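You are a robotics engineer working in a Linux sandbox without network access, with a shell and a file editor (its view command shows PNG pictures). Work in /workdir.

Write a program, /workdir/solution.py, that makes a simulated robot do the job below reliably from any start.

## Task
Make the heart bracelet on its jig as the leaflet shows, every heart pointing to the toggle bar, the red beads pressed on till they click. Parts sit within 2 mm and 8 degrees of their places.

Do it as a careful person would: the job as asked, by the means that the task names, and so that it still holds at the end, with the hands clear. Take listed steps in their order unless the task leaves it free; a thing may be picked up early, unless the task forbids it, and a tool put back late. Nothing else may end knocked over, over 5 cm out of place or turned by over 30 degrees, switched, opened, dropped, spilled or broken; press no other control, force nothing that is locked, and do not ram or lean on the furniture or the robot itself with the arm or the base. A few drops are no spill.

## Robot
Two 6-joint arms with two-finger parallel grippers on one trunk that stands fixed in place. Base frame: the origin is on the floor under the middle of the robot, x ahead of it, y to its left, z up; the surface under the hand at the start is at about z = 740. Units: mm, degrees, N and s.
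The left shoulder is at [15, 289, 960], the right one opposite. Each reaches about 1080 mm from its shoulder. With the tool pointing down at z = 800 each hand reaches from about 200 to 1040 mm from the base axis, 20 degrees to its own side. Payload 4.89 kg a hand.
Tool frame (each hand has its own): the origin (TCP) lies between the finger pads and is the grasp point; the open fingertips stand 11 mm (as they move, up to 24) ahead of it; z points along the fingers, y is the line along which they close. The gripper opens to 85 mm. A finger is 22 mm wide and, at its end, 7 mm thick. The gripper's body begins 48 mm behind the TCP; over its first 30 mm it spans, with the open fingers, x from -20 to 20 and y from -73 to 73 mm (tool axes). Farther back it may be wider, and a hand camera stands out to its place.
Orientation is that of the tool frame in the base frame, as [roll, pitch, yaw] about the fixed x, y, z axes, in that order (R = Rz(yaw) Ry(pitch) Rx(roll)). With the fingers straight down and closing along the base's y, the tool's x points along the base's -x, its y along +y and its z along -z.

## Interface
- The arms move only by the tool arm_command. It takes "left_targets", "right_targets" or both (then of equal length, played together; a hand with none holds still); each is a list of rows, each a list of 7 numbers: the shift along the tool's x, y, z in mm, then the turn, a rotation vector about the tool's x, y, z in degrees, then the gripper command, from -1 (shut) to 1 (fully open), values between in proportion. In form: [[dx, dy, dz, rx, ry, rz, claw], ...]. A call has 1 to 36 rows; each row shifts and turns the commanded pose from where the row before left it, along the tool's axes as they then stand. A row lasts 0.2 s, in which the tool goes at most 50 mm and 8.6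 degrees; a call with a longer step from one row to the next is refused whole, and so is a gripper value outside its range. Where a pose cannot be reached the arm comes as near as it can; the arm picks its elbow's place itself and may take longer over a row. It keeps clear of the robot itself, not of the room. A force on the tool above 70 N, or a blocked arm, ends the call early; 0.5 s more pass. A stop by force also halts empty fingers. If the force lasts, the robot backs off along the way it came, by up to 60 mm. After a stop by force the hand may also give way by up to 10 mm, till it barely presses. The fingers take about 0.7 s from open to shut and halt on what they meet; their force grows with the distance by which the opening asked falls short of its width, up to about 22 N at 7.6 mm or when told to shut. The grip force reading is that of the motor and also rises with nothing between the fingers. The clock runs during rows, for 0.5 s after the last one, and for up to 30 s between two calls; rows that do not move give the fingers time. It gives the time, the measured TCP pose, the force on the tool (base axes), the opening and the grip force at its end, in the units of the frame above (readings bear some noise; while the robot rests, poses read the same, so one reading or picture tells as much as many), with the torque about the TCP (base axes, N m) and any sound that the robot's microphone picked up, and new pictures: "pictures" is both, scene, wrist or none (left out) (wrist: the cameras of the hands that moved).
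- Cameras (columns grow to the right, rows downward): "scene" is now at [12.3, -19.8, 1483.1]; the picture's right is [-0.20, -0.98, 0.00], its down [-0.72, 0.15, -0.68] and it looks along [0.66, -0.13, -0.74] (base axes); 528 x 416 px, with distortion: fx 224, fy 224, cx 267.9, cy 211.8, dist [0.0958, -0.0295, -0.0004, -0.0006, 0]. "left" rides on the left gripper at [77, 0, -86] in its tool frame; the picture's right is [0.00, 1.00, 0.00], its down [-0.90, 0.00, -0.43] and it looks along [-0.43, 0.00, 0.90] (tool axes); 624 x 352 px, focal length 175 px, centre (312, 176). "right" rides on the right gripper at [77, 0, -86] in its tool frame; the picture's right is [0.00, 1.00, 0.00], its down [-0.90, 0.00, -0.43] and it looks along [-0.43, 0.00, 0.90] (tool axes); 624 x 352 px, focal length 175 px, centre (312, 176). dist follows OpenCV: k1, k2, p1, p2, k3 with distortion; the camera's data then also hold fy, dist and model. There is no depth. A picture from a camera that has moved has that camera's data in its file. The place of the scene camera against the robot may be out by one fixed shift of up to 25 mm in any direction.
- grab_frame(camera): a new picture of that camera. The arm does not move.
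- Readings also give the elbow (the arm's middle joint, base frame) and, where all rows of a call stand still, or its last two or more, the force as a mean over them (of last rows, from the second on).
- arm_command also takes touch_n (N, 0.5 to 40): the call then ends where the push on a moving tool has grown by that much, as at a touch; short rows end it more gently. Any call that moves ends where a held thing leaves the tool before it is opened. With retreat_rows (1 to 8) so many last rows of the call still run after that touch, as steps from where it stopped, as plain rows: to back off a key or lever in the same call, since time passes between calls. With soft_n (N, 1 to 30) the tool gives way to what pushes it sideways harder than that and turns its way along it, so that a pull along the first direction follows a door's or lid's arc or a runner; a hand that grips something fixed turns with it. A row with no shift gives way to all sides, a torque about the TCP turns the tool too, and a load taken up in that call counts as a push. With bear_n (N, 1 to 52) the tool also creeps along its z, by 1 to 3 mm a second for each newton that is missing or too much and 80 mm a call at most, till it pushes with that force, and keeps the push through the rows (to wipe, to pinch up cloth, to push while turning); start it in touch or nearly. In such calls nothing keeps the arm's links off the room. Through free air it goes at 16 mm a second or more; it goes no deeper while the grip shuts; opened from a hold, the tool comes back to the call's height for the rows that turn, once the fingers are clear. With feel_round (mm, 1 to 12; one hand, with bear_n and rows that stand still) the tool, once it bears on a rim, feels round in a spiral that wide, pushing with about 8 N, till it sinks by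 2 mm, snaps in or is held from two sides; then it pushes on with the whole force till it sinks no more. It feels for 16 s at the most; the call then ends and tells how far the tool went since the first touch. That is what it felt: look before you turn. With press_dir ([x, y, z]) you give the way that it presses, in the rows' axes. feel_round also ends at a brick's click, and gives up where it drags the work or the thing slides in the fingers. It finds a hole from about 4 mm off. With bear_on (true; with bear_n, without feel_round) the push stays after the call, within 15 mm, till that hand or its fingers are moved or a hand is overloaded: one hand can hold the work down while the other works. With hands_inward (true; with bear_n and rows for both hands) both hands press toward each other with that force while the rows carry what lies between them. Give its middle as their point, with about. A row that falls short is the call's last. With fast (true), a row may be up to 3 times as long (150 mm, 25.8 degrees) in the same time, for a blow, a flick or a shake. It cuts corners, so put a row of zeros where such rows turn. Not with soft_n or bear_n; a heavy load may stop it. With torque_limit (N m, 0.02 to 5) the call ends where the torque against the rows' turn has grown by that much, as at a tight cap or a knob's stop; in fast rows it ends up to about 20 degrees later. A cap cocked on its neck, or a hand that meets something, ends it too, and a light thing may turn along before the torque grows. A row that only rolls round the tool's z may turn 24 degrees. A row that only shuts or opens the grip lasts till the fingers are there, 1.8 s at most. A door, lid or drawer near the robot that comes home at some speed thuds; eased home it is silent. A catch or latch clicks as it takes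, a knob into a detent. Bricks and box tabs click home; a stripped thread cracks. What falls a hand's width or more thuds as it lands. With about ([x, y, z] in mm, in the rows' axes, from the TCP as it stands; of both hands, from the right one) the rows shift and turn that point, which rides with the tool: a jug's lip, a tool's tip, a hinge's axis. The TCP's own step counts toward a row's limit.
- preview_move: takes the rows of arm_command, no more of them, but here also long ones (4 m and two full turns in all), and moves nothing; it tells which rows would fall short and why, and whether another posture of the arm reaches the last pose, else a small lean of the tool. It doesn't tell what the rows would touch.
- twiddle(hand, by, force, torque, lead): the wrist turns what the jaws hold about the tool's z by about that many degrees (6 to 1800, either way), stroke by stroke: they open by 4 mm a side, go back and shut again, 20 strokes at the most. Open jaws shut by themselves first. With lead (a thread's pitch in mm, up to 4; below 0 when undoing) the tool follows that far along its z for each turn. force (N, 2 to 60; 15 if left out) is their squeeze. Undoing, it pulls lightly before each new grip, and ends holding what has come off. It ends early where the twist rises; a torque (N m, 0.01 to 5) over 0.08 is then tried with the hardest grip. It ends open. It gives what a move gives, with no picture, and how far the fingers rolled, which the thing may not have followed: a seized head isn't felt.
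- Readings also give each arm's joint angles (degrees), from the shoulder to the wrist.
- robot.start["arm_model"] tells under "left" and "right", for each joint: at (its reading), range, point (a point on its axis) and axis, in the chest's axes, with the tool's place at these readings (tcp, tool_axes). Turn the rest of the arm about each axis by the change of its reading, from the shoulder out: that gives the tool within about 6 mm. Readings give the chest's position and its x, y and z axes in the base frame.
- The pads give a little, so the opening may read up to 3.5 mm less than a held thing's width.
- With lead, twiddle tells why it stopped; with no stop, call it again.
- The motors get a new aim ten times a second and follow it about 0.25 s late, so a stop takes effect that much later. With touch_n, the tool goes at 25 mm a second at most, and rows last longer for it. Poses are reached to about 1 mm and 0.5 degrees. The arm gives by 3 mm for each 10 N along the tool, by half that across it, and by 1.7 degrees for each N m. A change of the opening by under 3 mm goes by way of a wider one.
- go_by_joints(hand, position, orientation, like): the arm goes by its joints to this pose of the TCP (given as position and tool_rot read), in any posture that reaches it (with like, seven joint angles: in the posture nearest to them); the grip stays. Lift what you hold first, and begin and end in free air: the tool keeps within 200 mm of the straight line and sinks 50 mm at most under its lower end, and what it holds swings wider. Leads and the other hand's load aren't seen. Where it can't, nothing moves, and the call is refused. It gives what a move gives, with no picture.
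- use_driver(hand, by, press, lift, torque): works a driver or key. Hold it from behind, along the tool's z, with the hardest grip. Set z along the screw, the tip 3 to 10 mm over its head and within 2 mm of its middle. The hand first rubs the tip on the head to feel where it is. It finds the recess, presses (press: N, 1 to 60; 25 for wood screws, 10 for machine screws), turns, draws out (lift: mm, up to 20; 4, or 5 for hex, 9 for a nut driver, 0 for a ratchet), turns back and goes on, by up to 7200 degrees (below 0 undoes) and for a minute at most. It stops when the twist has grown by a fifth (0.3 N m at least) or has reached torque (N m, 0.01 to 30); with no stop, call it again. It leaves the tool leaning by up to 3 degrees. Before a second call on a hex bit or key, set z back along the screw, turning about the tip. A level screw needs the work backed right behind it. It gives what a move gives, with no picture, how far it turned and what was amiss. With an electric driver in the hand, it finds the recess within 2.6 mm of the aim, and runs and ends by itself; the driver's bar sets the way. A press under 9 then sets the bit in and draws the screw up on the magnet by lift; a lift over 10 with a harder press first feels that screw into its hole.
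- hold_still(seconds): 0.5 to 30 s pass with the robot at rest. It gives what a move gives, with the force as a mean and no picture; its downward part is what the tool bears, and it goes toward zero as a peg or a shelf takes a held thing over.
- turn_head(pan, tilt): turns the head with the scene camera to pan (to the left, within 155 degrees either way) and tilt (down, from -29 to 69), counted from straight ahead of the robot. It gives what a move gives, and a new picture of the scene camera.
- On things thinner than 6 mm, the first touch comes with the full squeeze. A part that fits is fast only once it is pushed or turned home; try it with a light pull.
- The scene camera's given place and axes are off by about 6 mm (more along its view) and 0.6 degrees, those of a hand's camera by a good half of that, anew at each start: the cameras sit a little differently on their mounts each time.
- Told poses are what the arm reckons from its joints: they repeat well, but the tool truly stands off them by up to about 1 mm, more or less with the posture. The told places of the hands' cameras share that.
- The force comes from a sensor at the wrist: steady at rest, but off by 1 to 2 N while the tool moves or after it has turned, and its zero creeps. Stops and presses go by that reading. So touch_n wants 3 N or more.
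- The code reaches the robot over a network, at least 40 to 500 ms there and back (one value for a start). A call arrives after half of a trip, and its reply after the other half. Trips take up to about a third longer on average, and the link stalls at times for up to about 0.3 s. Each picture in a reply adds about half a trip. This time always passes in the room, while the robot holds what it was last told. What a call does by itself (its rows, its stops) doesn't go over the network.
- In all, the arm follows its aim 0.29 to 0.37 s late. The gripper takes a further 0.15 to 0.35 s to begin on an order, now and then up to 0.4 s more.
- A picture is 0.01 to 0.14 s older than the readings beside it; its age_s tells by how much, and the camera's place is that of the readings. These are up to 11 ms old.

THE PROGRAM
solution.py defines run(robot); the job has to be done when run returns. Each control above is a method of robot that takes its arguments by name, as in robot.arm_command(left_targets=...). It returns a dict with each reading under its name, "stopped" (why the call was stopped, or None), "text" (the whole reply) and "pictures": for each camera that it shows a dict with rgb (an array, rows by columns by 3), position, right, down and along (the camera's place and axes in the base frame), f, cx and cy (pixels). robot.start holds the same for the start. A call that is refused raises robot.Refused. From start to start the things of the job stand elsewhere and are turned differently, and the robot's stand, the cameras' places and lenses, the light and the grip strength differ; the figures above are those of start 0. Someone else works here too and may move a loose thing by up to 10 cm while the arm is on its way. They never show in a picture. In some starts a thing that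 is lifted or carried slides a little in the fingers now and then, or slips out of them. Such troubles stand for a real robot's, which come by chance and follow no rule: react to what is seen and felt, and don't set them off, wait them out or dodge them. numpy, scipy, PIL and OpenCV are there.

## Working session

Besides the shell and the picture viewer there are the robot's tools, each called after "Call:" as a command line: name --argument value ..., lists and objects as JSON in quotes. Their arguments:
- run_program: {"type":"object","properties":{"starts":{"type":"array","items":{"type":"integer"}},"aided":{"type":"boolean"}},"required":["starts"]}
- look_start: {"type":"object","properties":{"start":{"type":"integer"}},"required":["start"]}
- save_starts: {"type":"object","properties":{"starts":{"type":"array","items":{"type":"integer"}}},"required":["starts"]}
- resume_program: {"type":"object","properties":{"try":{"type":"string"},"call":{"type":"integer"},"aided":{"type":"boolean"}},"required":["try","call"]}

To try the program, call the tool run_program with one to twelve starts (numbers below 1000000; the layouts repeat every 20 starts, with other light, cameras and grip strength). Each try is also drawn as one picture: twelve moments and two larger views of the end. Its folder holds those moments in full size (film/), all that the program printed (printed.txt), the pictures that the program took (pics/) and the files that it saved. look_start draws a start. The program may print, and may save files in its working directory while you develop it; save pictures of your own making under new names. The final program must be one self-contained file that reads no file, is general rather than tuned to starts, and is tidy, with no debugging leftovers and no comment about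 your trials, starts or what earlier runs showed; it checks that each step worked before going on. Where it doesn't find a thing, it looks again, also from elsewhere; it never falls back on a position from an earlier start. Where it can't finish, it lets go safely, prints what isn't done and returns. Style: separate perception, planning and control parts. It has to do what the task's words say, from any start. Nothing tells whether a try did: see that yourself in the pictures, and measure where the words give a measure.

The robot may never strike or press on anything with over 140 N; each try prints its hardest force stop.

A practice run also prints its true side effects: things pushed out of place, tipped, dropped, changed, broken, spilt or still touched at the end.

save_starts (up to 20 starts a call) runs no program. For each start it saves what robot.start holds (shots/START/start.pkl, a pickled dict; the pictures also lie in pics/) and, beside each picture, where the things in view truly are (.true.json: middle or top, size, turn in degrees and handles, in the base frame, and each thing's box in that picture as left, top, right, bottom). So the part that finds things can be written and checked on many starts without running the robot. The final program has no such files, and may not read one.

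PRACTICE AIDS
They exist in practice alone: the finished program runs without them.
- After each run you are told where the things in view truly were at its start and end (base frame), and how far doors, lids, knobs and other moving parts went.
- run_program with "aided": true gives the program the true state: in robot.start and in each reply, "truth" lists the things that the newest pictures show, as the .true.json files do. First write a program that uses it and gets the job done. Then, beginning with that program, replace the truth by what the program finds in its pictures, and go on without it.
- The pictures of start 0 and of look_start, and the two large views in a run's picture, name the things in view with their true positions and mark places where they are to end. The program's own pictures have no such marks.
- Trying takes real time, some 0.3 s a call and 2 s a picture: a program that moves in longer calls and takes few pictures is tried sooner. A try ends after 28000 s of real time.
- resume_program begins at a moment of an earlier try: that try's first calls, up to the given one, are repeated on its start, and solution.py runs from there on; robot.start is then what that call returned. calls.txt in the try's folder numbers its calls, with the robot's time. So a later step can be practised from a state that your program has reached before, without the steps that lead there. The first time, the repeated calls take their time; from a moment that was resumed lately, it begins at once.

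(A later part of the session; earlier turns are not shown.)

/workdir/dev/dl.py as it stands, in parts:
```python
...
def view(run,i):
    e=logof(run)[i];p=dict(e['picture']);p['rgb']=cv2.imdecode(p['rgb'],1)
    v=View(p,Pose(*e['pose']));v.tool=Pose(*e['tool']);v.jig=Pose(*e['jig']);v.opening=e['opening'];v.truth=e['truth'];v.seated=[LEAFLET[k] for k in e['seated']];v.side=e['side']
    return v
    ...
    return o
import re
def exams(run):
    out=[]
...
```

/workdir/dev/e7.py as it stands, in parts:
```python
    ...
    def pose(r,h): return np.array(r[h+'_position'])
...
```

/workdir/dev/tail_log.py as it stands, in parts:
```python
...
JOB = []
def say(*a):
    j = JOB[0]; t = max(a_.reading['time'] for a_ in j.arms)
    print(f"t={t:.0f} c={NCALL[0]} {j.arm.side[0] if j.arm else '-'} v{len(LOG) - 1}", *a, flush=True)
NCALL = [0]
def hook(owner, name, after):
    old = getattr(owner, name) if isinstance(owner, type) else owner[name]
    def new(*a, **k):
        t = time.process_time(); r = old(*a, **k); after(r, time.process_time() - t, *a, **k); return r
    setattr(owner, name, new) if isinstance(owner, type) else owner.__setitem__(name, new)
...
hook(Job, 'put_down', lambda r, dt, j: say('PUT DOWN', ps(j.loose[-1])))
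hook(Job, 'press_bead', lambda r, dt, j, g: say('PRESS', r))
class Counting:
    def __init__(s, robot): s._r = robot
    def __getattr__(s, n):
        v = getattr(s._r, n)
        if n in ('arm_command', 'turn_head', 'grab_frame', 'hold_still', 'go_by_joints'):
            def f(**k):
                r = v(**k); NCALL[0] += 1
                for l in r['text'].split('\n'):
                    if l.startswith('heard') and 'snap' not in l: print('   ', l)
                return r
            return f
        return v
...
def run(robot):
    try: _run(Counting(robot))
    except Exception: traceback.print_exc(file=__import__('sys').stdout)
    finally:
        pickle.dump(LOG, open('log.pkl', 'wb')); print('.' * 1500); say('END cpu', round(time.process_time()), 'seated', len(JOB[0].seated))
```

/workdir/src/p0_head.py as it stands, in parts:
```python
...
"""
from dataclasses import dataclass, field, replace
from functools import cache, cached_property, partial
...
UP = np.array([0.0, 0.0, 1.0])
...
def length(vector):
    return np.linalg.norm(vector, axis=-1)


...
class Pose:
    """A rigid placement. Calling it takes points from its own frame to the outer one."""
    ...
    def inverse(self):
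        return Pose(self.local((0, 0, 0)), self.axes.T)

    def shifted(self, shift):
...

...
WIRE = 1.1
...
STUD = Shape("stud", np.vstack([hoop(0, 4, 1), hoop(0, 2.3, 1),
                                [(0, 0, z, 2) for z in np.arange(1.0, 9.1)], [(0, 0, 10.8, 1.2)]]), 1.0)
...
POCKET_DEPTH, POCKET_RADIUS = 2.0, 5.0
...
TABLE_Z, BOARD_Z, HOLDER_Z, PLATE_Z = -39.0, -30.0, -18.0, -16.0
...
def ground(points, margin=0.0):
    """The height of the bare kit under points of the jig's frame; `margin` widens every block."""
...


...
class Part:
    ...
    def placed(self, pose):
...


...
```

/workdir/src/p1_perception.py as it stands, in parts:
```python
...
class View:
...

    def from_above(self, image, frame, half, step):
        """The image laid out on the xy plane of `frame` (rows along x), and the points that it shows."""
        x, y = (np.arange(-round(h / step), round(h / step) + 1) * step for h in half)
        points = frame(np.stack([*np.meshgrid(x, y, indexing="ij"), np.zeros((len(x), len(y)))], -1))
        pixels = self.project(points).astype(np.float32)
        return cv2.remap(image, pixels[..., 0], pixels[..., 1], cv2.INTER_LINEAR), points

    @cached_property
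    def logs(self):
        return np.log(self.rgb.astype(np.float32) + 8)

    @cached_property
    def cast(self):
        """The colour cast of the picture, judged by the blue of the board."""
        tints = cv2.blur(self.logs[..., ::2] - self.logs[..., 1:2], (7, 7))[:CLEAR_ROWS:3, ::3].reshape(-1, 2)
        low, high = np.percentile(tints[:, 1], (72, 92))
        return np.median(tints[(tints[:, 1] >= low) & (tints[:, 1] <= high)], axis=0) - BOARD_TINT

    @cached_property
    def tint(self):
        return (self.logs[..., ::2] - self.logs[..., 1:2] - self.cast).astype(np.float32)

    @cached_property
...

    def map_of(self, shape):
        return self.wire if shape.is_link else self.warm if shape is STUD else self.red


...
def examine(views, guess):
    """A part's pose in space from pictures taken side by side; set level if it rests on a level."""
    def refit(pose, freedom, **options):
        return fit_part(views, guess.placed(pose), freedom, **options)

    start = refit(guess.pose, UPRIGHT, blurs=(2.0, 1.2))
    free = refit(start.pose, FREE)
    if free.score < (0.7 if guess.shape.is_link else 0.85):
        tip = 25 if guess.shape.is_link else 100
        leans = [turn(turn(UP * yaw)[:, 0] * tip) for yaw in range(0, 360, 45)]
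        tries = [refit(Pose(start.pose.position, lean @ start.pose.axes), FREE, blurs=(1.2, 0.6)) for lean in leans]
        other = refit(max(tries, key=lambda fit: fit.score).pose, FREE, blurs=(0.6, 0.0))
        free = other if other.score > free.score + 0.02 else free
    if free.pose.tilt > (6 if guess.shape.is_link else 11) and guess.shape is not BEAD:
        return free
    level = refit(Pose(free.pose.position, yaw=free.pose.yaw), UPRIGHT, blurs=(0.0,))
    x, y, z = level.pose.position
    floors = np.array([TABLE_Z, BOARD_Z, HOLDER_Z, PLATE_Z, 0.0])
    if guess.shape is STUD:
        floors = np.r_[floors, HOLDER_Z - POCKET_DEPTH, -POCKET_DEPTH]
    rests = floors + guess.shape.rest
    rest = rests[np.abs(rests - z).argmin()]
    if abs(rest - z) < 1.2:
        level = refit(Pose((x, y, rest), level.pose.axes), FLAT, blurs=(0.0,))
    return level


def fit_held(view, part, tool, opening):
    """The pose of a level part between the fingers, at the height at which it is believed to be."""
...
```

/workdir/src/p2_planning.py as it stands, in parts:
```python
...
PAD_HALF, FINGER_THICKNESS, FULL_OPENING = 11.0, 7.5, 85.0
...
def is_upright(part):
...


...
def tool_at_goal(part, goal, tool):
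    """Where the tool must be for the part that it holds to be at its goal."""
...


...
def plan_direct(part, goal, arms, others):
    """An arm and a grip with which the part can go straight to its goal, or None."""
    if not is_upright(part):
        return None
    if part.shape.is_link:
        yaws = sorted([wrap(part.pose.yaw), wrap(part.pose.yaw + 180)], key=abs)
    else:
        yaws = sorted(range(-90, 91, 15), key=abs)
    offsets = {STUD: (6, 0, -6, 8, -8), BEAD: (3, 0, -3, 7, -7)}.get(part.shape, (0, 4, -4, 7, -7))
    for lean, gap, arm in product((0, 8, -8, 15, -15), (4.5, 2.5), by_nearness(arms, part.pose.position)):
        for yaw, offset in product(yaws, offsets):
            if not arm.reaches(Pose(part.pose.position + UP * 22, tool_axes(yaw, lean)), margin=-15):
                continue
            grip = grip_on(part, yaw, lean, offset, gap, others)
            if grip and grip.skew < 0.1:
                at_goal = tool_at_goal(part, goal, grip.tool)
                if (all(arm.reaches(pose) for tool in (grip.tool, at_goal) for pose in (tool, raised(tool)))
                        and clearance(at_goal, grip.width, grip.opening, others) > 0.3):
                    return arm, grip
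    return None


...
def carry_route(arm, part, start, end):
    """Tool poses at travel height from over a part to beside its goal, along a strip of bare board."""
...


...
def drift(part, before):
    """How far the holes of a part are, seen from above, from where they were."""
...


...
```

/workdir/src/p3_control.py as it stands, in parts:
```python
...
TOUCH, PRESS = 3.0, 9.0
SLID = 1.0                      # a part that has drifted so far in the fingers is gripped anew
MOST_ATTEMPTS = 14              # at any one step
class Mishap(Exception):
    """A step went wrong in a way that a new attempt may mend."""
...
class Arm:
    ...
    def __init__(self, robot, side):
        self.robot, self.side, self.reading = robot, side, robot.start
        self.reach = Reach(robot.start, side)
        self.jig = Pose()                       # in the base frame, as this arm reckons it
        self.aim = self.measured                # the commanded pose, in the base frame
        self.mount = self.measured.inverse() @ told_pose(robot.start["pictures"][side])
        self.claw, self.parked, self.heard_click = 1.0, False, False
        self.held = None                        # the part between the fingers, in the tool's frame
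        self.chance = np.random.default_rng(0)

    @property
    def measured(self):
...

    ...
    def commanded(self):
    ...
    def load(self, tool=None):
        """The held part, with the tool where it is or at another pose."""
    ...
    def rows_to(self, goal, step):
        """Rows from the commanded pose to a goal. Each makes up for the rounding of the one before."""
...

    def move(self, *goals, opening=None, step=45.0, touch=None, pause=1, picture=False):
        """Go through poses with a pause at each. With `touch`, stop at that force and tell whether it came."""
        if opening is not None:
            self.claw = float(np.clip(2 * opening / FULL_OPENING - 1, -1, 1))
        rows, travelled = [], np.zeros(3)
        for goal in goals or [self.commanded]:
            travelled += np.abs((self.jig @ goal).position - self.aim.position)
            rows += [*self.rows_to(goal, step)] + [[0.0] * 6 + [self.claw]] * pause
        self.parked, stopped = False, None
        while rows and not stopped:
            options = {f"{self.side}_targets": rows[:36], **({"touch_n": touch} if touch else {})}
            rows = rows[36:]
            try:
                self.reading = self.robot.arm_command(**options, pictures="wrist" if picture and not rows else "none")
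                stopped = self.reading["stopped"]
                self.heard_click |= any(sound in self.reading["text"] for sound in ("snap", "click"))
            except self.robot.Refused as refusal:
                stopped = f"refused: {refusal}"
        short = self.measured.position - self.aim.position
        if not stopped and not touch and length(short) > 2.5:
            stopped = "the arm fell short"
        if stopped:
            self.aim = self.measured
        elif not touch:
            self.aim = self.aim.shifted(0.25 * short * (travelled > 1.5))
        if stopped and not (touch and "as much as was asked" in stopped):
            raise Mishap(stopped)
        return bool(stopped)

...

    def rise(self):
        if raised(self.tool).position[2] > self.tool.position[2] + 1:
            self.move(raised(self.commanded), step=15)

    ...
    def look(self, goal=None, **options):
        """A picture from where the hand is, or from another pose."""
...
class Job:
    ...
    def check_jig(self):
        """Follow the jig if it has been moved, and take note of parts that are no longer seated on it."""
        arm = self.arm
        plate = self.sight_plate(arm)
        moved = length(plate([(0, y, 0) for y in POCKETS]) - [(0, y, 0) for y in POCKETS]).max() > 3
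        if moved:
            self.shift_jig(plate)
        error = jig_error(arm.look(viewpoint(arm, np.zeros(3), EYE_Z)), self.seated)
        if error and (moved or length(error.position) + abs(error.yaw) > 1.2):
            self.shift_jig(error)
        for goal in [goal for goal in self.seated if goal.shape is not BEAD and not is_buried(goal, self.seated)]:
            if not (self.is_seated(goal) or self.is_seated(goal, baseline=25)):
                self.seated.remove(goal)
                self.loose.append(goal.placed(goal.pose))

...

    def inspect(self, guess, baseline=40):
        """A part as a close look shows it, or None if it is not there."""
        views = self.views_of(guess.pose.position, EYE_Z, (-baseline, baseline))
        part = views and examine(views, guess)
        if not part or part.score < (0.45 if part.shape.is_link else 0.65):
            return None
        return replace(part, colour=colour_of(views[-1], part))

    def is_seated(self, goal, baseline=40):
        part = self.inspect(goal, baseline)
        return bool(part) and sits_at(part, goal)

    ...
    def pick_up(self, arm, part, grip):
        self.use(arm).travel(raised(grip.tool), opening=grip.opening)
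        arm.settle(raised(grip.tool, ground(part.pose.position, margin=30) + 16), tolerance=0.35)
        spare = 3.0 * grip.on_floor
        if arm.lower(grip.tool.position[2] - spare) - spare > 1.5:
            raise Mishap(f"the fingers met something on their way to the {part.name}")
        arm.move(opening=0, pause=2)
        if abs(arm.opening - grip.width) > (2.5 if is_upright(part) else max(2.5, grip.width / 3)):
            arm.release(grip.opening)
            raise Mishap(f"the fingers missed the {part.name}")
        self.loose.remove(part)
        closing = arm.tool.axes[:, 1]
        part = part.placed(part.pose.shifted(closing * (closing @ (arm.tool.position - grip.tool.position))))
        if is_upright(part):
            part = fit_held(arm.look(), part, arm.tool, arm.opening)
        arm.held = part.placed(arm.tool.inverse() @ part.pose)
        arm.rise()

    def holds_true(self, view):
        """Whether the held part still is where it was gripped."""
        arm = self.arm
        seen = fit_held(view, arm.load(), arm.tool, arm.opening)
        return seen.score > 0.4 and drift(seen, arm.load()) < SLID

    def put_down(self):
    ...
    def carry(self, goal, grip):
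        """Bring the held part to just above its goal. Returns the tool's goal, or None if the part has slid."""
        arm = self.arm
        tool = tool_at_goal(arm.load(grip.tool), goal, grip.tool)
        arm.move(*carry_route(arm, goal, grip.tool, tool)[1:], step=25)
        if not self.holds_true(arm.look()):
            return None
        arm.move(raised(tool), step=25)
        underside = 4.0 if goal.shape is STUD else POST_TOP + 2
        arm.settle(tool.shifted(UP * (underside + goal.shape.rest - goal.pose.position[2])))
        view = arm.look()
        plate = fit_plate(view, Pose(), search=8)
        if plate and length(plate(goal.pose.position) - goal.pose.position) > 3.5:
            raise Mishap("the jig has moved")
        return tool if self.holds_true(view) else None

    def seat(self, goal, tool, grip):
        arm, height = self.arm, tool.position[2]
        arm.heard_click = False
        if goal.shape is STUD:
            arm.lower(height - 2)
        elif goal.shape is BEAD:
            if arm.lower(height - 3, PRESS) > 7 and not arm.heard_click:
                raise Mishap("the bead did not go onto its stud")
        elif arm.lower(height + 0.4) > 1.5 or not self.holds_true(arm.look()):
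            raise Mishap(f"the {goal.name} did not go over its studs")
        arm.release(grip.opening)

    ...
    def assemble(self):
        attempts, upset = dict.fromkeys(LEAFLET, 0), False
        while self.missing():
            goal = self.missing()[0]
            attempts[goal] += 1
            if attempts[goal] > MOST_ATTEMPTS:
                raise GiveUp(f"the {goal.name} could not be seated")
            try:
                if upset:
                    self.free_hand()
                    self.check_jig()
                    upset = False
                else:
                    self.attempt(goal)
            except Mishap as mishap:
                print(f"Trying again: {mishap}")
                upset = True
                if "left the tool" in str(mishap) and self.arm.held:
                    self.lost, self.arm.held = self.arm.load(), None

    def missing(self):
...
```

```bash
cd /workdir; python - <<'E'
p='src/p3_control.py';s=open(p).read()
a=s.index('    def move(self, *goals');b=s.index('    def rise(self):')
s=s[:a]+'''    def send(self, rows, **options):
        """One call. Returns why it was stopped, or an empty text."""
        self.parked = False
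        try:
            self.reading = self.robot.arm_command(**{f"{self.side}_targets": rows}, **options)
        except self.robot.Refused as refusal:
            self.aim = self.measured
            raise Mishap(f"a move was refused: {refusal}") from refusal
        stopped = self.reading["stopped"] or ""
        self.heard_click |= bool(re.search(r"heard:.*(snap|click)", self.reading["text"]))
        if "on the row's line" in stopped and "touch_n" in options:
            self.aim = Pose((*self.aim.position[:2], self.measured.position[2]), self.aim.axes)
        elif stopped:
            self.aim = self.measured
        if self.held and ("left the tool" in stopped or self.opening < 1.5):
            self.dropped, self.held = self.load(), None
            raise Mishap(f"the {self.dropped.name} slipped out of the fingers")
        return stopped

    def still(self, count):
        return [[0.0] * 6 + [self.claw]] * count

    def move(self, *goals, opening=None, step=45.0, pause=1, picture=False):
        """Go through poses in free air, with a pause at each."""
        if opening is not None:
            self.claw = float(np.clip(2 * opening / FULL_OPENING - 1, -1, 1))
        rows, travelled = [], np.zeros(3)
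        for goal in goals or [self.commanded]:
            travelled += np.abs((self.jig @ goal).position - self.aim.position)
            rows += [*self.rows_to(goal, step), *self.still(pause)]
        for first in range(0, len(rows), MOST_ROWS):
            last = first + MOST_ROWS >= len(rows)
            stopped = self.send(rows[first:first + MOST_ROWS], pictures="wrist" if picture and last else "none")
            if stopped:
                raise Mishap(stopped)
        miss = self.measured.position - self.aim.position
        if length(miss) > 3 or (self.aim.inverse() @ self.measured).tilt > 1.5:
            self.aim = self.measured
        else:
            self.aim = self.aim.shifted(0.25 * miss * (travelled > 1.5))
        if length(miss) > 10:
            raise Mishap(f"the {self.side} arm fell short by {length(miss):.0f} mm")

    def lower(self, height, touch=TOUCH):
        """Go straight down till the TCP is at a height. Tell how far above it a touch stopped the hand."""
        depth = self.tool.position[2] - height
        rows = self.rows_to(self.commanded.shifted(-UP * depth), max(2.0, depth / 30))
        stopped = self.send([*rows, *self.still(1)], touch_n=touch)
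        if stopped and "as much as was asked" not in stopped:
            raise Mishap(stopped)
        return self.tool.position[2] - height

    def feel_for_hole(self):
        """Feel round till the held part sinks into a hole. Tell whether it did."""
        stopped = self.send(self.still(3), bear_n=TOUCH, feel_round=4)
        self.aim = self.measured
        return "sank" in stopped

'''+s[b:]
s=s.replace('''        self.held = None                        # the part between the fingers, in the tool's frame
''','''        self.held = None                        # the part between the fingers, in the tool's frame
        self.dropped = None                     # a part as it was when the fingers lost it
''')
s=s.replace("SLID = 1.0 ","MOST_ROWS = 36\nSLID = 1.0 ")
s=s.replace('''        if is_upright(part):
            part = fit_held(arm.look(), part, arm.tool, arm.opening)
''','')
s=s.replace('''    def holds_true(self, view):
        """Whether the held part still is where it was gripped."""
        arm = self.arm
        seen = fit_held(view, arm.load(), arm.tool, arm.opening)
        return seen.score > 0.4 and drift(seen, arm.load()) < SLID
''','''    def holds_true(self, view, share=0.0):
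        """Whether the held part still is where it was gripped. If so, `share` of what is seen is taken over."""
        arm, before = self.arm, self.arm.load()
        seen = fit_held(view, before, arm.tool, arm.opening)
        if seen.score < 0.4 or drift(seen, before) > SLID * (2.5 if before.shape is STUD else 1):
            return False
        change = before.pose.inverse() @ seen.pose
        arm.held = arm.held.placed(arm.held.pose @ Pose(share * change.position, yaw=share * change.yaw))
        return True
''')
s=s.replace('''        tool = tool_at_goal(arm.load(grip.tool), goal, grip.tool)
        arm.move(*carry_route(arm, goal, grip.tool, tool)[1:], step=25)
        if not self.holds_true(arm.look()):
            return None
''','''        tool = tool_at_goal(arm.load(grip.tool), goal, grip.tool)
        arm.move(*carry_route(arm, goal, grip.tool, tool)[1:], step=25)
        if not self.holds_true(arm.look(), share=0.3 if goal.shape is STUD else 0.6):
            return None
        tool = tool_at_goal(arm.load(grip.tool), goal, grip.tool)
''')
s=s.replace("underside = 4.0 if","underside = 5.0 if")
s=s.replace('''            arm.lower(height - 2)
''','''            if arm.lower(height - 4) > 12 or not arm.feel_for_hole():
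                raise Mishap("the stud did not find its pocket")
''')
s=s.replace('''        arm = self.arm
        if arm and arm.held and arm.opening < 1.5:
            self.lost, arm.held = arm.load(), None
        if arm and arm.held:
            self.put_down()
''','''        arm = self.arm
        if arm and arm.held:
            self.put_down()
        if arm and arm.dropped:
            self.lost, arm.dropped = arm.dropped, None
''')
s=s.replace('''                if "left the tool" in str(mishap) and self.arm.held:
                    self.lost, self.arm.held = self.arm.load(), None
''','')
s=s.replace("def inspect(self, guess, baseline=40)","def inspect(self, guess, baseline=52)").replace("def is_seated(self, goal, baseline=40)","def is_seated(self, goal, baseline=52)").replace("baseline=25","baseline=32")
open(p,'w').write(s)

p='src/p0_head.py';s=open(p).read()
s=s.replace("from dataclasses import","import re\nfrom dataclasses import")
open(p,'w').write(s)

p='src/p1_perception.py';s=open(p).read()
s=s.replace('''    def map_of(self, shape):
        return self.wire if shape.is_link else self.warm if shape is STUD else self.red
''','''    @cached_property
    def gold(self):
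        """Warm, or so bright that the colour is washed out."""
        return np.maximum(self.warm, np.clip((self.rgb[..., 0].astype(np.float32) - 225) / 25, 0, 1) * (1 - self.red))

    def map_of(self, shape):
        return self.wire if shape.is_link else self.gold if shape is STUD else self.red
''')
a=s.index("    floors = np.array([TABLE_Z");b=s.index("        level = refit(Pose((x, y, rest)")
s=s[:a]+'''    floors = [ground((x, y)), ground((x, y), margin=guess.shape.extent / 2)]
    if guess.shape is STUD and floors[0] in (0, HOLDER_Z):
        floors.append(floors[0] - POCKET_DEPTH)
    elif guess.shape is not STUD and floors[0] >= 0:
        floors += [0, 2 * WIRE, 4 * WIRE]
    rest = min(np.add(floors, guess.shape.rest), key=lambda height: abs(height - z))
    if abs(rest - z) < 2.2:
'''+s[b:]
open(p,'w').write(s)

p='src/p2_planning.py';s=open(p).read()
s=s.replace('''    if not is_upright(part):
        return None
    if part.shape.is_link:''','''    if not is_upright(part) or ground(part.pose.position, margin=part.shape.extent / 2) >= 0:
        return None
    if part.shape.is_link:''')
open(p,'w').write(s)

p='dev/tail_log.py';s=open(p).read()
s=s.replace("hook(Job, 'press_bead'","hook(Arm, 'feel_for_hole', lambda r, dt, arm: say('  feel', r, arm.load().pose.position, str(arm.reading['stopped'])[30:110]))\nhook(Job, 'press_bead'")
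s=s.replace('''                r = v(**k); NCALL[0] += 1
''','''                inj = inject(k) if n == 'arm_command' else False
                r = v(**k); NCALL[0] += 1
                if inj: r['stopped'] = 'the held thing left the tool (injected)'
''')
s=s.replace("class Counting:",'''START = int((re.findall(r'start(\\d+)', os.getcwd()) or [0])[-1])
RNG = np.random.default_rng(START)
def inject(k):
    """Starts 900000+: open the fingers during some carries, to exercise the recovery."""
    arm = JOB[0].arm
    if START < 900000 or not arm or not arm.held or 'touch_n' in k or 'bear_n' in k: return False
    rows = k[arm.side + '_targets']
    moving = [i for i, r in enumerate(rows) if np.hypot(r[0], r[1]) > 10]
    if len(moving) < 3 or RNG.random() > DROP_P: return False
    i = max(0, int(RNG.choice(moving)) - 1); g = float(2 * (arm.opening + 12) / 85 - 1)
    k[arm.side + '_targets'] = (rows[:i] + [r[:6] + [g] for r in rows[i:i + 4]] + [[0] * 6 + [g]] * 2)[:36]
    say('INJECT drop of', arm.held.name); return True
DROP_P = 0.2
class Counting:''')
s=s.replace("print('.' * 1500)","print('.' * 1900)")
open(p,'w').write(s)
E
dev/build.sh tail_log.py; cat > dev/t12.py <<'E'
from dl import *
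for run in ('012_start0','012_start3'):
    for j,g,r,t in exams(run):
        if t and t[2]>3:
            vs=[view(run,j-1),view(run,j)];p=examine(vs,g)
            print(run,j,g.pose.position,'->',p.pose.position,'tilt %.0f s%.2f'%(p.pose.tilt,p.score),'mid',p.pose((0,0,5.5)),t)
E
python dev/t12.py; python -c "
import os;print(os.getcwd())"; head -c 600 runs/012_start0/printed.txt >/dev/null
```

```text
012_start0 43 [  0. -16.  -1.] -> [  0.94 -15.47   1.  ] tilt 0 s0.83 mid [  0.94 -15.47   6.5 ] (array([  0.1, -16.2,   4.8]), -92.0, 17)
012_start0 55 [  1.2 -16.1   1. ] -> [  0.99 -15.89   1.  ] tilt 0 s0.83 mid [  0.99 -15.89   6.5 ] (array([  0.1, -16.2,   4.8]), -92.0, 17)
012_start0 58 [  0.9 -16.    1. ] -> [  0.8 -15.6   1. ] tilt 0 s0.84 mid [  0.8 -15.6   6.5] (array([  0.1, -16.2,   4.8]), -92.0, 17)
012_start0 62 [  0.6 -15.7   1. ] -> [  0.94 -15.48   1.  ] tilt 0 s0.82 mid [  0.94 -15.48   6.5 ] (array([  0.1, -16.2,   4.8]), -92.0, 17)
012_start0 67 [  0.4 -16.6   1. ] -> [  1.11 -15.76   1.  ] tilt 0 s0.82 mid [  1.11 -15.76   6.5 ] (array([  0.1, -16.2,   4.8]), -92.0, 17)
012_start3 43 [  0. -16.  -1.] -> [  1.39 -16.24   1.  ] tilt 0 s0.74 mid [  1.39 -16.24   6.5 ] (array([  0.4, -16.5,   5. ]), -93.0, 21)
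012_start3 56 [  1.2 -16.4   1. ] -> [  1.17 -16.29   1.  ] tilt 0 s0.78 mid [  1.17 -16.29   6.5 ] (array([  0.4, -16.5,   5. ]), -93.0, 21)
012_start3 60 [  1.3 -15.8   1. ] -> [  1.3  -16.15   1.  ] tilt 0 s0.73 mid [  1.3  -16.15   6.5 ] (array([  0.4, -16.5,   5. ]), -93.0, 21)
012_start3 65 [  0.6 -16.1   1. ] -> [  1.55 -16.17   1.  ] tilt 0 s0.79 mid [  1.55 -16.17   6.5 ] (array([  0.4, -16.5,   5. ]), -93.0, 21)
012_start3 86 [  0. -16.  -1.] -> [ -0.75 -15.85   1.  ] tilt 0 s0.81 mid [ -0.75 -15.85   6.5 ] (array([  0.4, -16.5,   5. ]), -91.0, 16)
012_start3 96 [ -0.6 -15.7   1. ] -> [ -0.46 -15.65   1.  ] tilt 0 s0.80 mid [ -0.46 -15.65   6.5 ] (array([  0.4, -16.5,   5. ]), -91.0, 16)
012_start3 101 [  0. -16.  -1.] -> [ -0.94 -16.11   1.  ] tilt 0 s0.83 mid [ -0.94 -16.11   6.5 ] (array([ -0. , -16.2,   4.6]), -92.0, 17)
012_start3 111 [ -0.8 -16.1   1. ] -> [ -0.65 -16.42   1.  ] tilt 0 s0.80 mid [ -0.65 -16.42   6.5 ] (array([ -0. , -16.2,   4.6]), -92.0, 17)
012_start3 116 [  0. -16.  -1.] -> [ -0.86 -16.24   1.  ] tilt 0 s0.82 mid [ -0.86 -16.24   6.5 ] (array([ -0. , -16.2,   4.6]), -92.0, 17)
012_start3 126 [ -0.8 -16.2   1. ] -> [ -0.86 -16.36   1.  ] tilt 0 s0.83 mid [ -0.86 -16.36   6.5 ] (array([ -0. , -16.2,   4.6]), -92.0, 17)
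012_start3 131 [  0. -16.  -1.] -> [ -0.98 -16.34   1.  ] tilt 0 s0.82 mid [ -0.98 -16.34   6.5 ] (array([ -0. , -16.2,   4.6]), -93.0, 17)
012_start3 141 [ -0.8 -16.3   1. ] -> [ -0.74 -16.5   -1.  ] tilt 0 s0.81 mid [ -0.74 -16.5    4.5 ] (array([ -0. , -16.2,   4.6]), -93.0, 17)
012_start3 146 [  0. -16.  -1.] -> [ -0.81 -16.33   1.  ] tilt 0 s0.84 mid [ -0.81 -16.33   6.5 ] (array([ -0. , -16.2,   4.6]), -94.0, 17)
012_start3 156 [ -0.6 -16.2   1. ] -> [ -0.53 -16.22   1.  ] tilt 0 s0.81 mid [ -0.53 -16.22   6.5 ] (array([ -0. , -16.2,   4.6]), -94.0, 17)
012_start3 161 [  0. -16.  -1.] -> [ -1.73 -16.3    1.  ] tilt 0 s0.83 mid [ -1.73 -16.3    6.5 ] (array([ -0. , -16.2,   4.6]), -94.0, 19)
/workdir
```

Call:
run_program --starts '[0,3,900001,900010]' --aided true

```text
start 0: the program ran to its end; ended at 497 s after 244 calls; force stops 0; side effects: none; picture: runs/014_start0/film.png
truly, at the start (base frame, mm): gold heart link middle [815.0, 155.0, 762.0], turned -180.0 degrees; copper heart link middle [815.0, 95.0, 762.0], turned -180.0 degrees; silver heart link middle [815.0, 35.0, 762.0], turned -180.0 degrees; copper heart link middle [735.0, 125.0, 762.0], turned -180.0 degrees; gold heart link middle [735.0, 65.0, 762.0], turned -180.0 degrees; toggle bar middle [737.0, 5.0, 762.0], turned -180.0 degrees; toggle ring middle [735.0, 185.0, 762.0], turned 180.0 degrees; bracelet jig middle [790.0, -130.0, 765.0], turned -90.0 degrees; work board middle [800.0, -130.0, 750.0], turned -90.0 degrees
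truly, at the end (base frame, mm): gold heart link middle [815.0, 155.0, 762.0], turned 180.0 degrees; copper heart link middle [815.0, 95.0, 762.0], turned -180.0 degrees; silver heart link middle [815.0, 35.0, 762.0], turned -180.0 degrees; copper heart link middle [735.0, 125.0, 762.0], turned 180.0 degrees; gold heart link middle [735.0, 65.0, 762.0], turned -180.0 degrees; toggle bar middle [737.0, 5.0, 762.0], turned -180.0 degrees; toggle ring middle [735.0, 185.0, 762.0], turned -180.0 degrees
58   lower to -5.0 left 0.08 stop=False xy [-94.63  45.58  -4.87] F [0.1, 0.1, 0.2] click False
t=489 c=241 r v58   lower to -10.2 left 5.07 stop=True xy [-95.23  44.57 -26.05] F [0.0, 0.4, 1.1] click False
t=493 c=243 r v58 PUT DOWN [gold stud -95.2,44.6,-29.0 yaw 36.0 tilt 0 s0.84]
Stopped: the gold stud could not be seated. Not on the jig: gold stud, gold stud, gold stud, gold stud, gold stud, gold heart, silver heart, gold heart, copper heart, copper heart, gold toggle ring, gold toggle bar, red bead, red bead, red bead, red bead, red bead, red bead.
...................................................................................................................................................................................................................................................................................................................................................................................................................................................................................................................................................................................................................................................................................................................................................................................................................................................................................................................................................................................................................................................................................................................................................................................................................................................................................................................................................................................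.........................................................................................................................................................................................................................................................................................................................................................................................................................................................................................................................................................................................
t=497 c=244 r v58 END cpu 14 seated 1

start 3: the program ran to its end; ended at 1544 s after 675 calls; force stops 0; side effects: none; picture: runs/014_start3/film.png
truly, at the start (base frame, mm): link stud middle [635.0, -140.0, 765.0], turned -90.0 degrees; link stud middle [635.0, -176.0, 765.0], turned -90.0 degrees; link stud middle [635.0, -248.0, 765.0], turned -90.0 degrees; gold heart link middle [715.0, 305.0, 762.0], turned -180.0 degrees; copper heart link middle [715.0, 245.0, 762.0], turned -180.0 degrees; silver heart link middle [715.0, 185.0, 762.0], turned -180.0 degrees; copper heart link middle [635.0, 275.0, 762.0], turned -180.0 degrees; gold heart link middle [635.0, 215.0, 762.0], turned -180.0 degrees; toggle bar middle [637.0, 155.0, 762.0], turned -180.0 degrees; toggle ring middle [635.0, 335.0, 762.0], turned 180.0 degrees; cap bead middle [715.0, -140.0, 766.0], turned -90.0 degrees; cap bead middle [715.0, -184.0, 766.0], turned -33.0 degrees; cap bead middle [715.0, -212.0, 766.0], turned -90.0 degrees; cap bead middle [715.0, -248.0, 766.0], turned -90.0 degrees; cap bead middle [715.0, -284.0, 766.0], turned -90.0 degrees; cap bead middle [715.0, -320.0, 766.0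], turned -90.0 degrees
truly, at the end (base frame, mm): link stud middle [690.0, 100.0, 783.0], turned -90.0 degrees; link stud middle [690.0, 68.0, 783.0], turned -90.0 degrees; link stud middle [690.0, 36.0, 783.0], turned -89.0 degrees; link stud middle [690.0, 4.0, 783.0], turned -89.0 degrees; link stud middle [690.0, -28.0, 783.0], turned -89.0 degrees; link stud middle [690.0, -60.0, 783.0], turned -88.0 degrees; gold heart link middle [596.0, 17.0, 750.0], turned -82.0 degrees; copper heart link middle [715.0, 245.0, 762.0], turned -180.0 degrees; silver heart link middle [708.0, 193.0, 760.0], turned 180.0 degrees; copper heart link middle [635.0, 275.0, 762.0], turned -180.0 degrees; gold heart link middle [690.0, 84.0, 780.0], turned -90.0 degrees; toggle bar middle [637.0, 155.0, 762.0], turned -180.0 degrees; toggle ring middle [635.0, 335.0, 762.0], turned -180.0 degrees; cap bead middle [715.0, -140.0, 766.0], turned -90.0 degrees; cap bead middle [715.0, -184.0, 766.0], turned -33.0 degrees; teal t-shirt middle [537.0, -770.0, 762.0], its own corners (two of the hem, then the upper outer ends) [[486.0, -793.0, 743.0], [541.0, -764.0, 742.0], [569.0, -832.0, 741.0], [493.0, -655.0, 741.0]], the middle of its top edge [582.0, -735.0, 742.0], 22% lying open
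=672 l v439 examine [gold stud 0.0,-80.0,-1.0 yaw 0.0 tilt 0 s1.00] -> [gold stud -0.2,-80.5,-1.0 yaw 3.7 tilt 0 s0.88] truth [ -0.1 -80.2   3.5] yaw -88.0 tilt 0 cpu 0.0
t=1539 c=674 l v441 examine [gold heart 0.0,64.0,1.1 yaw 90.0 tilt 0 s1.00] -> [gold heart 0.1,64.0,1.1 yaw 90.0 tilt 0 s0.81] truth [ 0.  63.8  0.7] yaw -90.0 tilt 0 cpu 0.2
Stopped: the silver heart could not be seated. Not on the jig: silver heart, gold heart, copper heart, copper heart, gold toggle ring, gold toggle bar, red bead, red bead, red bead, red bead, red bead, red bead.
..................................................................................................................................................................................................................................................................................................................................................................................................................................................................................................................................................................................................................................................................................................................................................................................................................................................................................................................................................................................................................................................................................................................................................................................................................................................................................................................................................................................................................................................................................................................................................................................................................................................................................................................................................................................................................................................................................................................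..........................................................
t=1544 c=675 l v441 END cpu 122 seated 7

start 900001: the program ran to its end; ended at 986 s after 444 calls; force stops 0; side effects: none; picture: runs/014_start900001/film.png
truly, at the start (base frame, mm): gold heart link middle [665.0, 355.0, 762.0], turned -180.0 degrees; copper heart link middle [665.0, 295.0, 762.0], turned -180.0 degrees; silver heart link middle [665.0, 235.0, 762.0], turned -180.0 degrees; copper heart link middle [585.0, 325.0, 762.0], turned -180.0 degrees; gold heart link middle [585.0, 265.0, 762.0], turned -180.0 degrees; toggle bar middle [587.0, 205.0, 762.0], turned -180.0 degrees; toggle ring middle [585.0, 385.0, 762.0], turned 180.0 degrees; bracelet jig middle [640.0, 70.0, 765.0], turned -90.0 degrees; work board middle [650.0, 70.0, 750.0], turned -90.0 degrees
truly, at the end (base frame, mm): link stud middle [640.0, 150.0, 783.0], turned -107.0 degrees; link stud middle [640.0, 118.0, 783.0], turned -89.0 degrees; link stud middle [640.0, 86.0, 783.0], turned -89.0 degrees; link stud middle [640.0, 54.0, 783.0], turned -90.0 degrees; link stud middle [640.0, 22.0, 783.0], turned -89.0 degrees; link stud middle [640.0, -10.0, 783.0], turned -89.0 degrees; gold heart link middle [640.0, 134.0, 780.0], turned -90.0 degrees; copper heart link middle [665.0, 295.0, 762.0], turned -180.0 degrees; silver heart link middle [641.0, 70.0, 780.0], turned -90.0 degrees; copper heart link middle [585.0, 325.0, 762.0], turned -180.0 degrees; gold heart link middle [610.0, 16.0, 764.0], turned -90.0 degrees; toggle bar middle [587.0, 205.0, 762.0], turned -180.0 degrees; cap bead middle [665.0, -90.0, 766.0], turned -90.0 degrees; cap bead middle [665.0, -126.0, 766.0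], turned -90.0 degrees; cap bead middle [665.0, -162.0, 766.0], turned -90.0 degrees; cap bead middle [665.0, -198.0, 766.0], turned -90.0 degrees
t 0 cpu 0.1
t=976 c=441 l v200 examine [gold heart 0.0,64.0,1.1 yaw 90.0 tilt 0 s1.00] -> [gold heart -0.2,63.9,1.1 yaw 89.5 tilt 0 s0.76] truth [-0.6 63.9  0.2] yaw -90.0 tilt 0 cpu 0.3
t=980 c=443 l v202 examine [silver heart 0.0,0.0,1.1 yaw 90.0 tilt 0 s1.00] -> [silver heart 0.0,-0.1,1.1 yaw 89.4 tilt 0 s0.69] truth [ 0.3 -0.1  0.2] yaw -90.0 tilt 0 cpu 1.0
Stopped: the gold heart could not be seated. Not on the jig: gold heart, copper heart, copper heart, gold toggle ring, gold toggle bar, red bead, red bead, red bead, red bead, red bead, red bead.
............................................................................................................................................................................................................................................................................................................................................................................................................................................................................................................................................................................................................................................................................................................................................................................................................................................................................................................................................................................................................................................................................................................................................................................................................................................................................................................................................................................................................................................................................................................................................................................................................................................................................................................................................................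................................................................................................................................................................................................................
t=985 c=444 l v202 END cpu 39 seated 8

start 900010: the program ran to its end; ended at 1922 s after 705 calls; force stops 0; side effects: none; picture: runs/014_start900010/film.png
truly, at the start (base frame, mm): gold heart link middle [815.0, 355.0, 762.0], turned -180.0 degrees; copper heart link middle [815.0, 295.0, 762.0], turned -180.0 degrees; silver heart link middle [815.0, 235.0, 762.0], turned -180.0 degrees; copper heart link middle [735.0, 325.0, 762.0], turned -180.0 degrees; gold heart link middle [735.0, 265.0, 762.0], turned -180.0 degrees; toggle bar middle [737.0, 205.0, 762.0], turned -180.0 degrees; toggle ring middle [735.0, 385.0, 762.0], turned 180.0 degrees; cap bead middle [815.0, -90.0, 766.0], turned -90.0 degrees; cap bead middle [815.0, -126.0, 766.0], turned -90.0 degrees; cap bead middle [815.0, -162.0, 766.0], turned -90.0 degrees; cap bead middle [815.0, -198.0, 766.0], turned -90.0 degrees; cap bead middle [815.0, -234.0, 766.0], turned -90.0 degrees; cap bead middle [815.0, -270.0, 766.0], turned -90.0 degrees; bracelet jig middle [790.0, 70.0, 765.0], turned -90.0 degrees; work board middle [800.0, 70.0, 750.0], turned -90.0 degrees
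truly, at the end (base frame, mm): link stud middle [790.0, 150.0, 783.0], turned -78.0 degrees; link stud middle [790.0, 118.0, 783.0], turned -77.0 degrees; link stud middle [790.0, 86.0, 783.0], turned -87.0 degrees; link stud middle [790.0, 54.0, 783.0], turned -90.0 degrees; link stud middle [790.0, 22.0, 783.0], turned -85.0 degrees; link stud middle [790.0, -10.0, 783.0], turned -88.0 degrees; gold heart link middle [808.0, 347.0, 760.0], turned 180.0 degrees; copper heart link middle [815.0, 295.0, 762.0], turned 180.0 degrees; silver heart link middle [809.0, 242.0, 760.0], turned -180.0 degrees; copper heart link middle [735.0, 325.0, 762.0], turned 180.0 degrees; gold heart link middle [790.0, 134.0, 780.0], turned -91.0 degrees; toggle bar middle [737.0, 205.0, 762.0], turned -180.0 degrees; cap bead middle [815.0, -90.0, 766.0], turned -90.0 degrees; cap bead middle [815.0, -126.0, 766.0], turned -90.0 degrees; cap bead middle [815.0, -162.0, 766.0], turned -90.0 degrees; cap bead middle [815.0, -198.0, 766.0], turned -90.0 degrees
701 r v404 examine [gold stud 0.0,-80.0,-1.0 yaw 0.0 tilt 0 s1.00] -> [gold stud 0.0,-80.3,-1.0 yaw -0.9 tilt 0 s0.89] truth [  0.  -80.    3.4] yaw -88.0 tilt 0 cpu 0.0
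t=1918 c=704 l v406 examine [gold heart 0.0,64.0,1.1 yaw 90.0 tilt 0 s1.00] -> [gold heart -0.2,64.5,1.1 yaw 89.6 tilt 0 s0.79] truth [ 0.4 64.5  0.3] yaw -91.0 tilt 0 cpu 0.3
Stopped: the silver heart could not be seated. Not on the jig: silver heart, gold heart, copper heart, copper heart, gold toggle ring, gold toggle bar, red bead, red bead, red bead, red bead, red bead, red bead.
............................................................................................................................................................................................................................................................................................................................................................................................................................................................................................................................................................................................................................................................................................................................................................................................................................................................................................................................................................................................................................................................................................................................................................................................................................................................................................................................................................................................................................................................................................................................................................................................................................................................................................................................................................................................................................................................................................................................................................................
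t=1922 c=705 l v406 END cpu 119 seated 7
```

```bash
cd /workdir; cat > dev/sh.sh <<'E'
#!/bin/bash
# sh.sh run [from] [to] : compact log without the routine seated checks
grep -v 'find_plate\|jig_error\|^\.\.\.' runs/$1/printed.txt | grep -v 'examine.* s1.00\] -> .*,-1.0 yaw' | sed -e 's/ cpu [0-9.]*//; s/ F \[.*\] click/ click/; s/ tilt 0//g; s/  */ /g; s/gold stud/stud/g; s/red bead/bead/g' | cut -c1-${W:-190} | sed -n "${2:-1},${3:-60}p"
E
chmod +x dev/sh.sh; dev/sh.sh 014_start0 7 40
```

```text
t=85 c=38 r v17 examine [stud -55.2,-161.4,-17.0 yaw 0.2 s0.91] -> [stud -55.4,-160.2,-19.0 yaw -2.1 s0.90] truth [ -55.2 -160.3 -14.5] yaw -90.0
t=85 c=38 r v17 plan_direct right [ -49.38 -160.18 9.19] [-0. 0.] w4.0 o13.0 bite 3.7 floor False
t=90 c=41 r v17 lower to 9.2 left -0.47 stop=False xy [ -49.3 -159.99 8.72] click False
t=98 c=45 r v18 held drift 0.16 d=[0.15 0.03] dyaw -3.8 s0.90 at [-101.7 80. 16.8] o=4.1 truth [-100.9 79.8 21.6] yaw -90.0 tilt 1
Trying again: the stud slipped out of the fingers
Trying again: stopped in row 1 (right hand): the held thing left the tool; the commanded pose is now the measured one
t=105 c=50 r v21 spot [ 0. 79.] [gol eart -55,194,-17 0.88] [sil eart 25,164,-17 0.88] [cop eart 25,224,-17 0.88] [sil bar -53,134,-17 0.88] [gol stud -15,78,-15 0.89]
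t=109 c=52 r v23 examine [stud -15.4,78.3,-15.0 yaw -0.7 s0.89] -> [stud -15.4,78.9,-15.0 yaw -0.2 s0.92] truth [-14.9 78.7 -10.4] yaw -90.0
t=109 c=52 r v23 plan_direct right [-21.44 78.86 13.19] [-0. 0.] w4.0 o13.0 bite 3.7 floor False
t=116 c=55 r v23 lower to 13.2 left 0.66 stop=False xy [-21.39 78.77 13.85] click False
t=122 c=59 r v24 held drift 1.23 d=[ 1.14 -0.47] dyaw 6.3 s0.86 at [-88.8 80. 16.1] o=4.1 truth [-88.9 79.8 21.6] yaw -90.0 tilt 1
t=130 c=65 r v25 held drift 0.48 d=[-0.24 -0.42] dyaw 1.8 s0.61 at [-0.1 80.1 6.3] o=4.1 truth [ 0.1 79.6 11.6] yaw -90.0 tilt 1
t=132 c=66 r v25 lower to 24.0 left 3.49 stop=True xy [ 0. 79.91 -1.5 ] click False
t=136 c=67 r v25 feel True [ 0.55 80.34 -1.61] it sank and bears again, or is held from two sides; the commanded pose is now t
t=146 c=73 r v29 examine [stud -55.2,-196.7,-17.0 yaw 0.1 s0.91] -> [stud -55.5,-196.1,-19.0 yaw 2.5 s0.90] truth [ -55.2 -196.3 -14.5] yaw -90.0
t=146 c=73 r v29 plan_direct right [ -49.53 -196.05 9.19] [-0. 0.] w4.0 o13.0 bite 3.7 floor False
t=151 c=76 r v29 lower to 9.2 left 0.61 stop=False xy [ -49.14 -195.89 9.8 ] click False
Trying again: the stud slipped out of the fingers
t=165 c=84 r v34 spot [-101. -42.] [sil bar -25,12,-15 0.59] [gol stud -100,-174,-29 0.62]
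t=169 c=86 r v36 examine [stud -100.0,-174.2,-29.0 yaw -9.4 s0.62] -> [stud -99.8,-175.9,-24.8 yaw 10.8 tilt 107 s0.84] truth [-100.2 -171.2 -26.5] yaw 76.0 tilt 108
t=169 c=86 r v36 plan_direct None
t=169 c=86 r v36 plan_any_grip right [ -99.49 -171.03 -6.02] [15. 0.] w13.7 o22.7 bite 1.9 floor True
t=179 c=93 r v36 lower to -9.0 left 2.53 stop=True xy [-100.21 -171.11 -6.49] click False
t=192 c=97 r v36 lower to -12.4 left 6.65 stop=True xy [-94.34 45.24 -24.5 ] click False
t=195 c=99 r v36 PUT DOWN [stud -94.3,45.2,-29.0 yaw 10.8 s0.84]
t=199 c=101 r v38 examine [stud -94.3,45.2,-29.0 yaw 10.8 s0.84] -> [stud -95.7,45.4,-24.4 yaw 13.4 tilt 105 s0.83] truth [-96.9 49.8 -27.4] yaw 74.0 tilt 108
t=199 c=101 r v38 plan_direct None
t=199 c=101 r v38 plan_any_grip right [-97.9 49.86 -6.02] [5. 0.] w13.7 o22.7 bite 2.5 floor True
t=206 c=105 r v38 lower to -9.0 left 2.75 stop=True xy [-97.63 49.48 -6.27] click False
t=218 c=109 r v38 lower to -12.7 left 6.82 stop=True xy [-94.53 44.61 -24.33] click False
t=221 c=111 r v38 PUT DOWN [stud -94.5,44.6,-29.0 yaw 13.4 s0.83]
t=224 c=113 r v40 examine [stud -94.5,44.6,-29.0 yaw 13.4 s0.83] -> [stud -93.8,45.1,-24.6 yaw 30.0 tilt 104 s0.84] truth [-94.9 49.8 -27.4] yaw 74.0 tilt 108
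t=224 c=113 r v40 plan_direct None
t=224 c=113 r v40 plan_any_grip right [-94.29 50.32 -6.02] [35. 0.] w13.7 o22.7 bite 2.9 floor True
```

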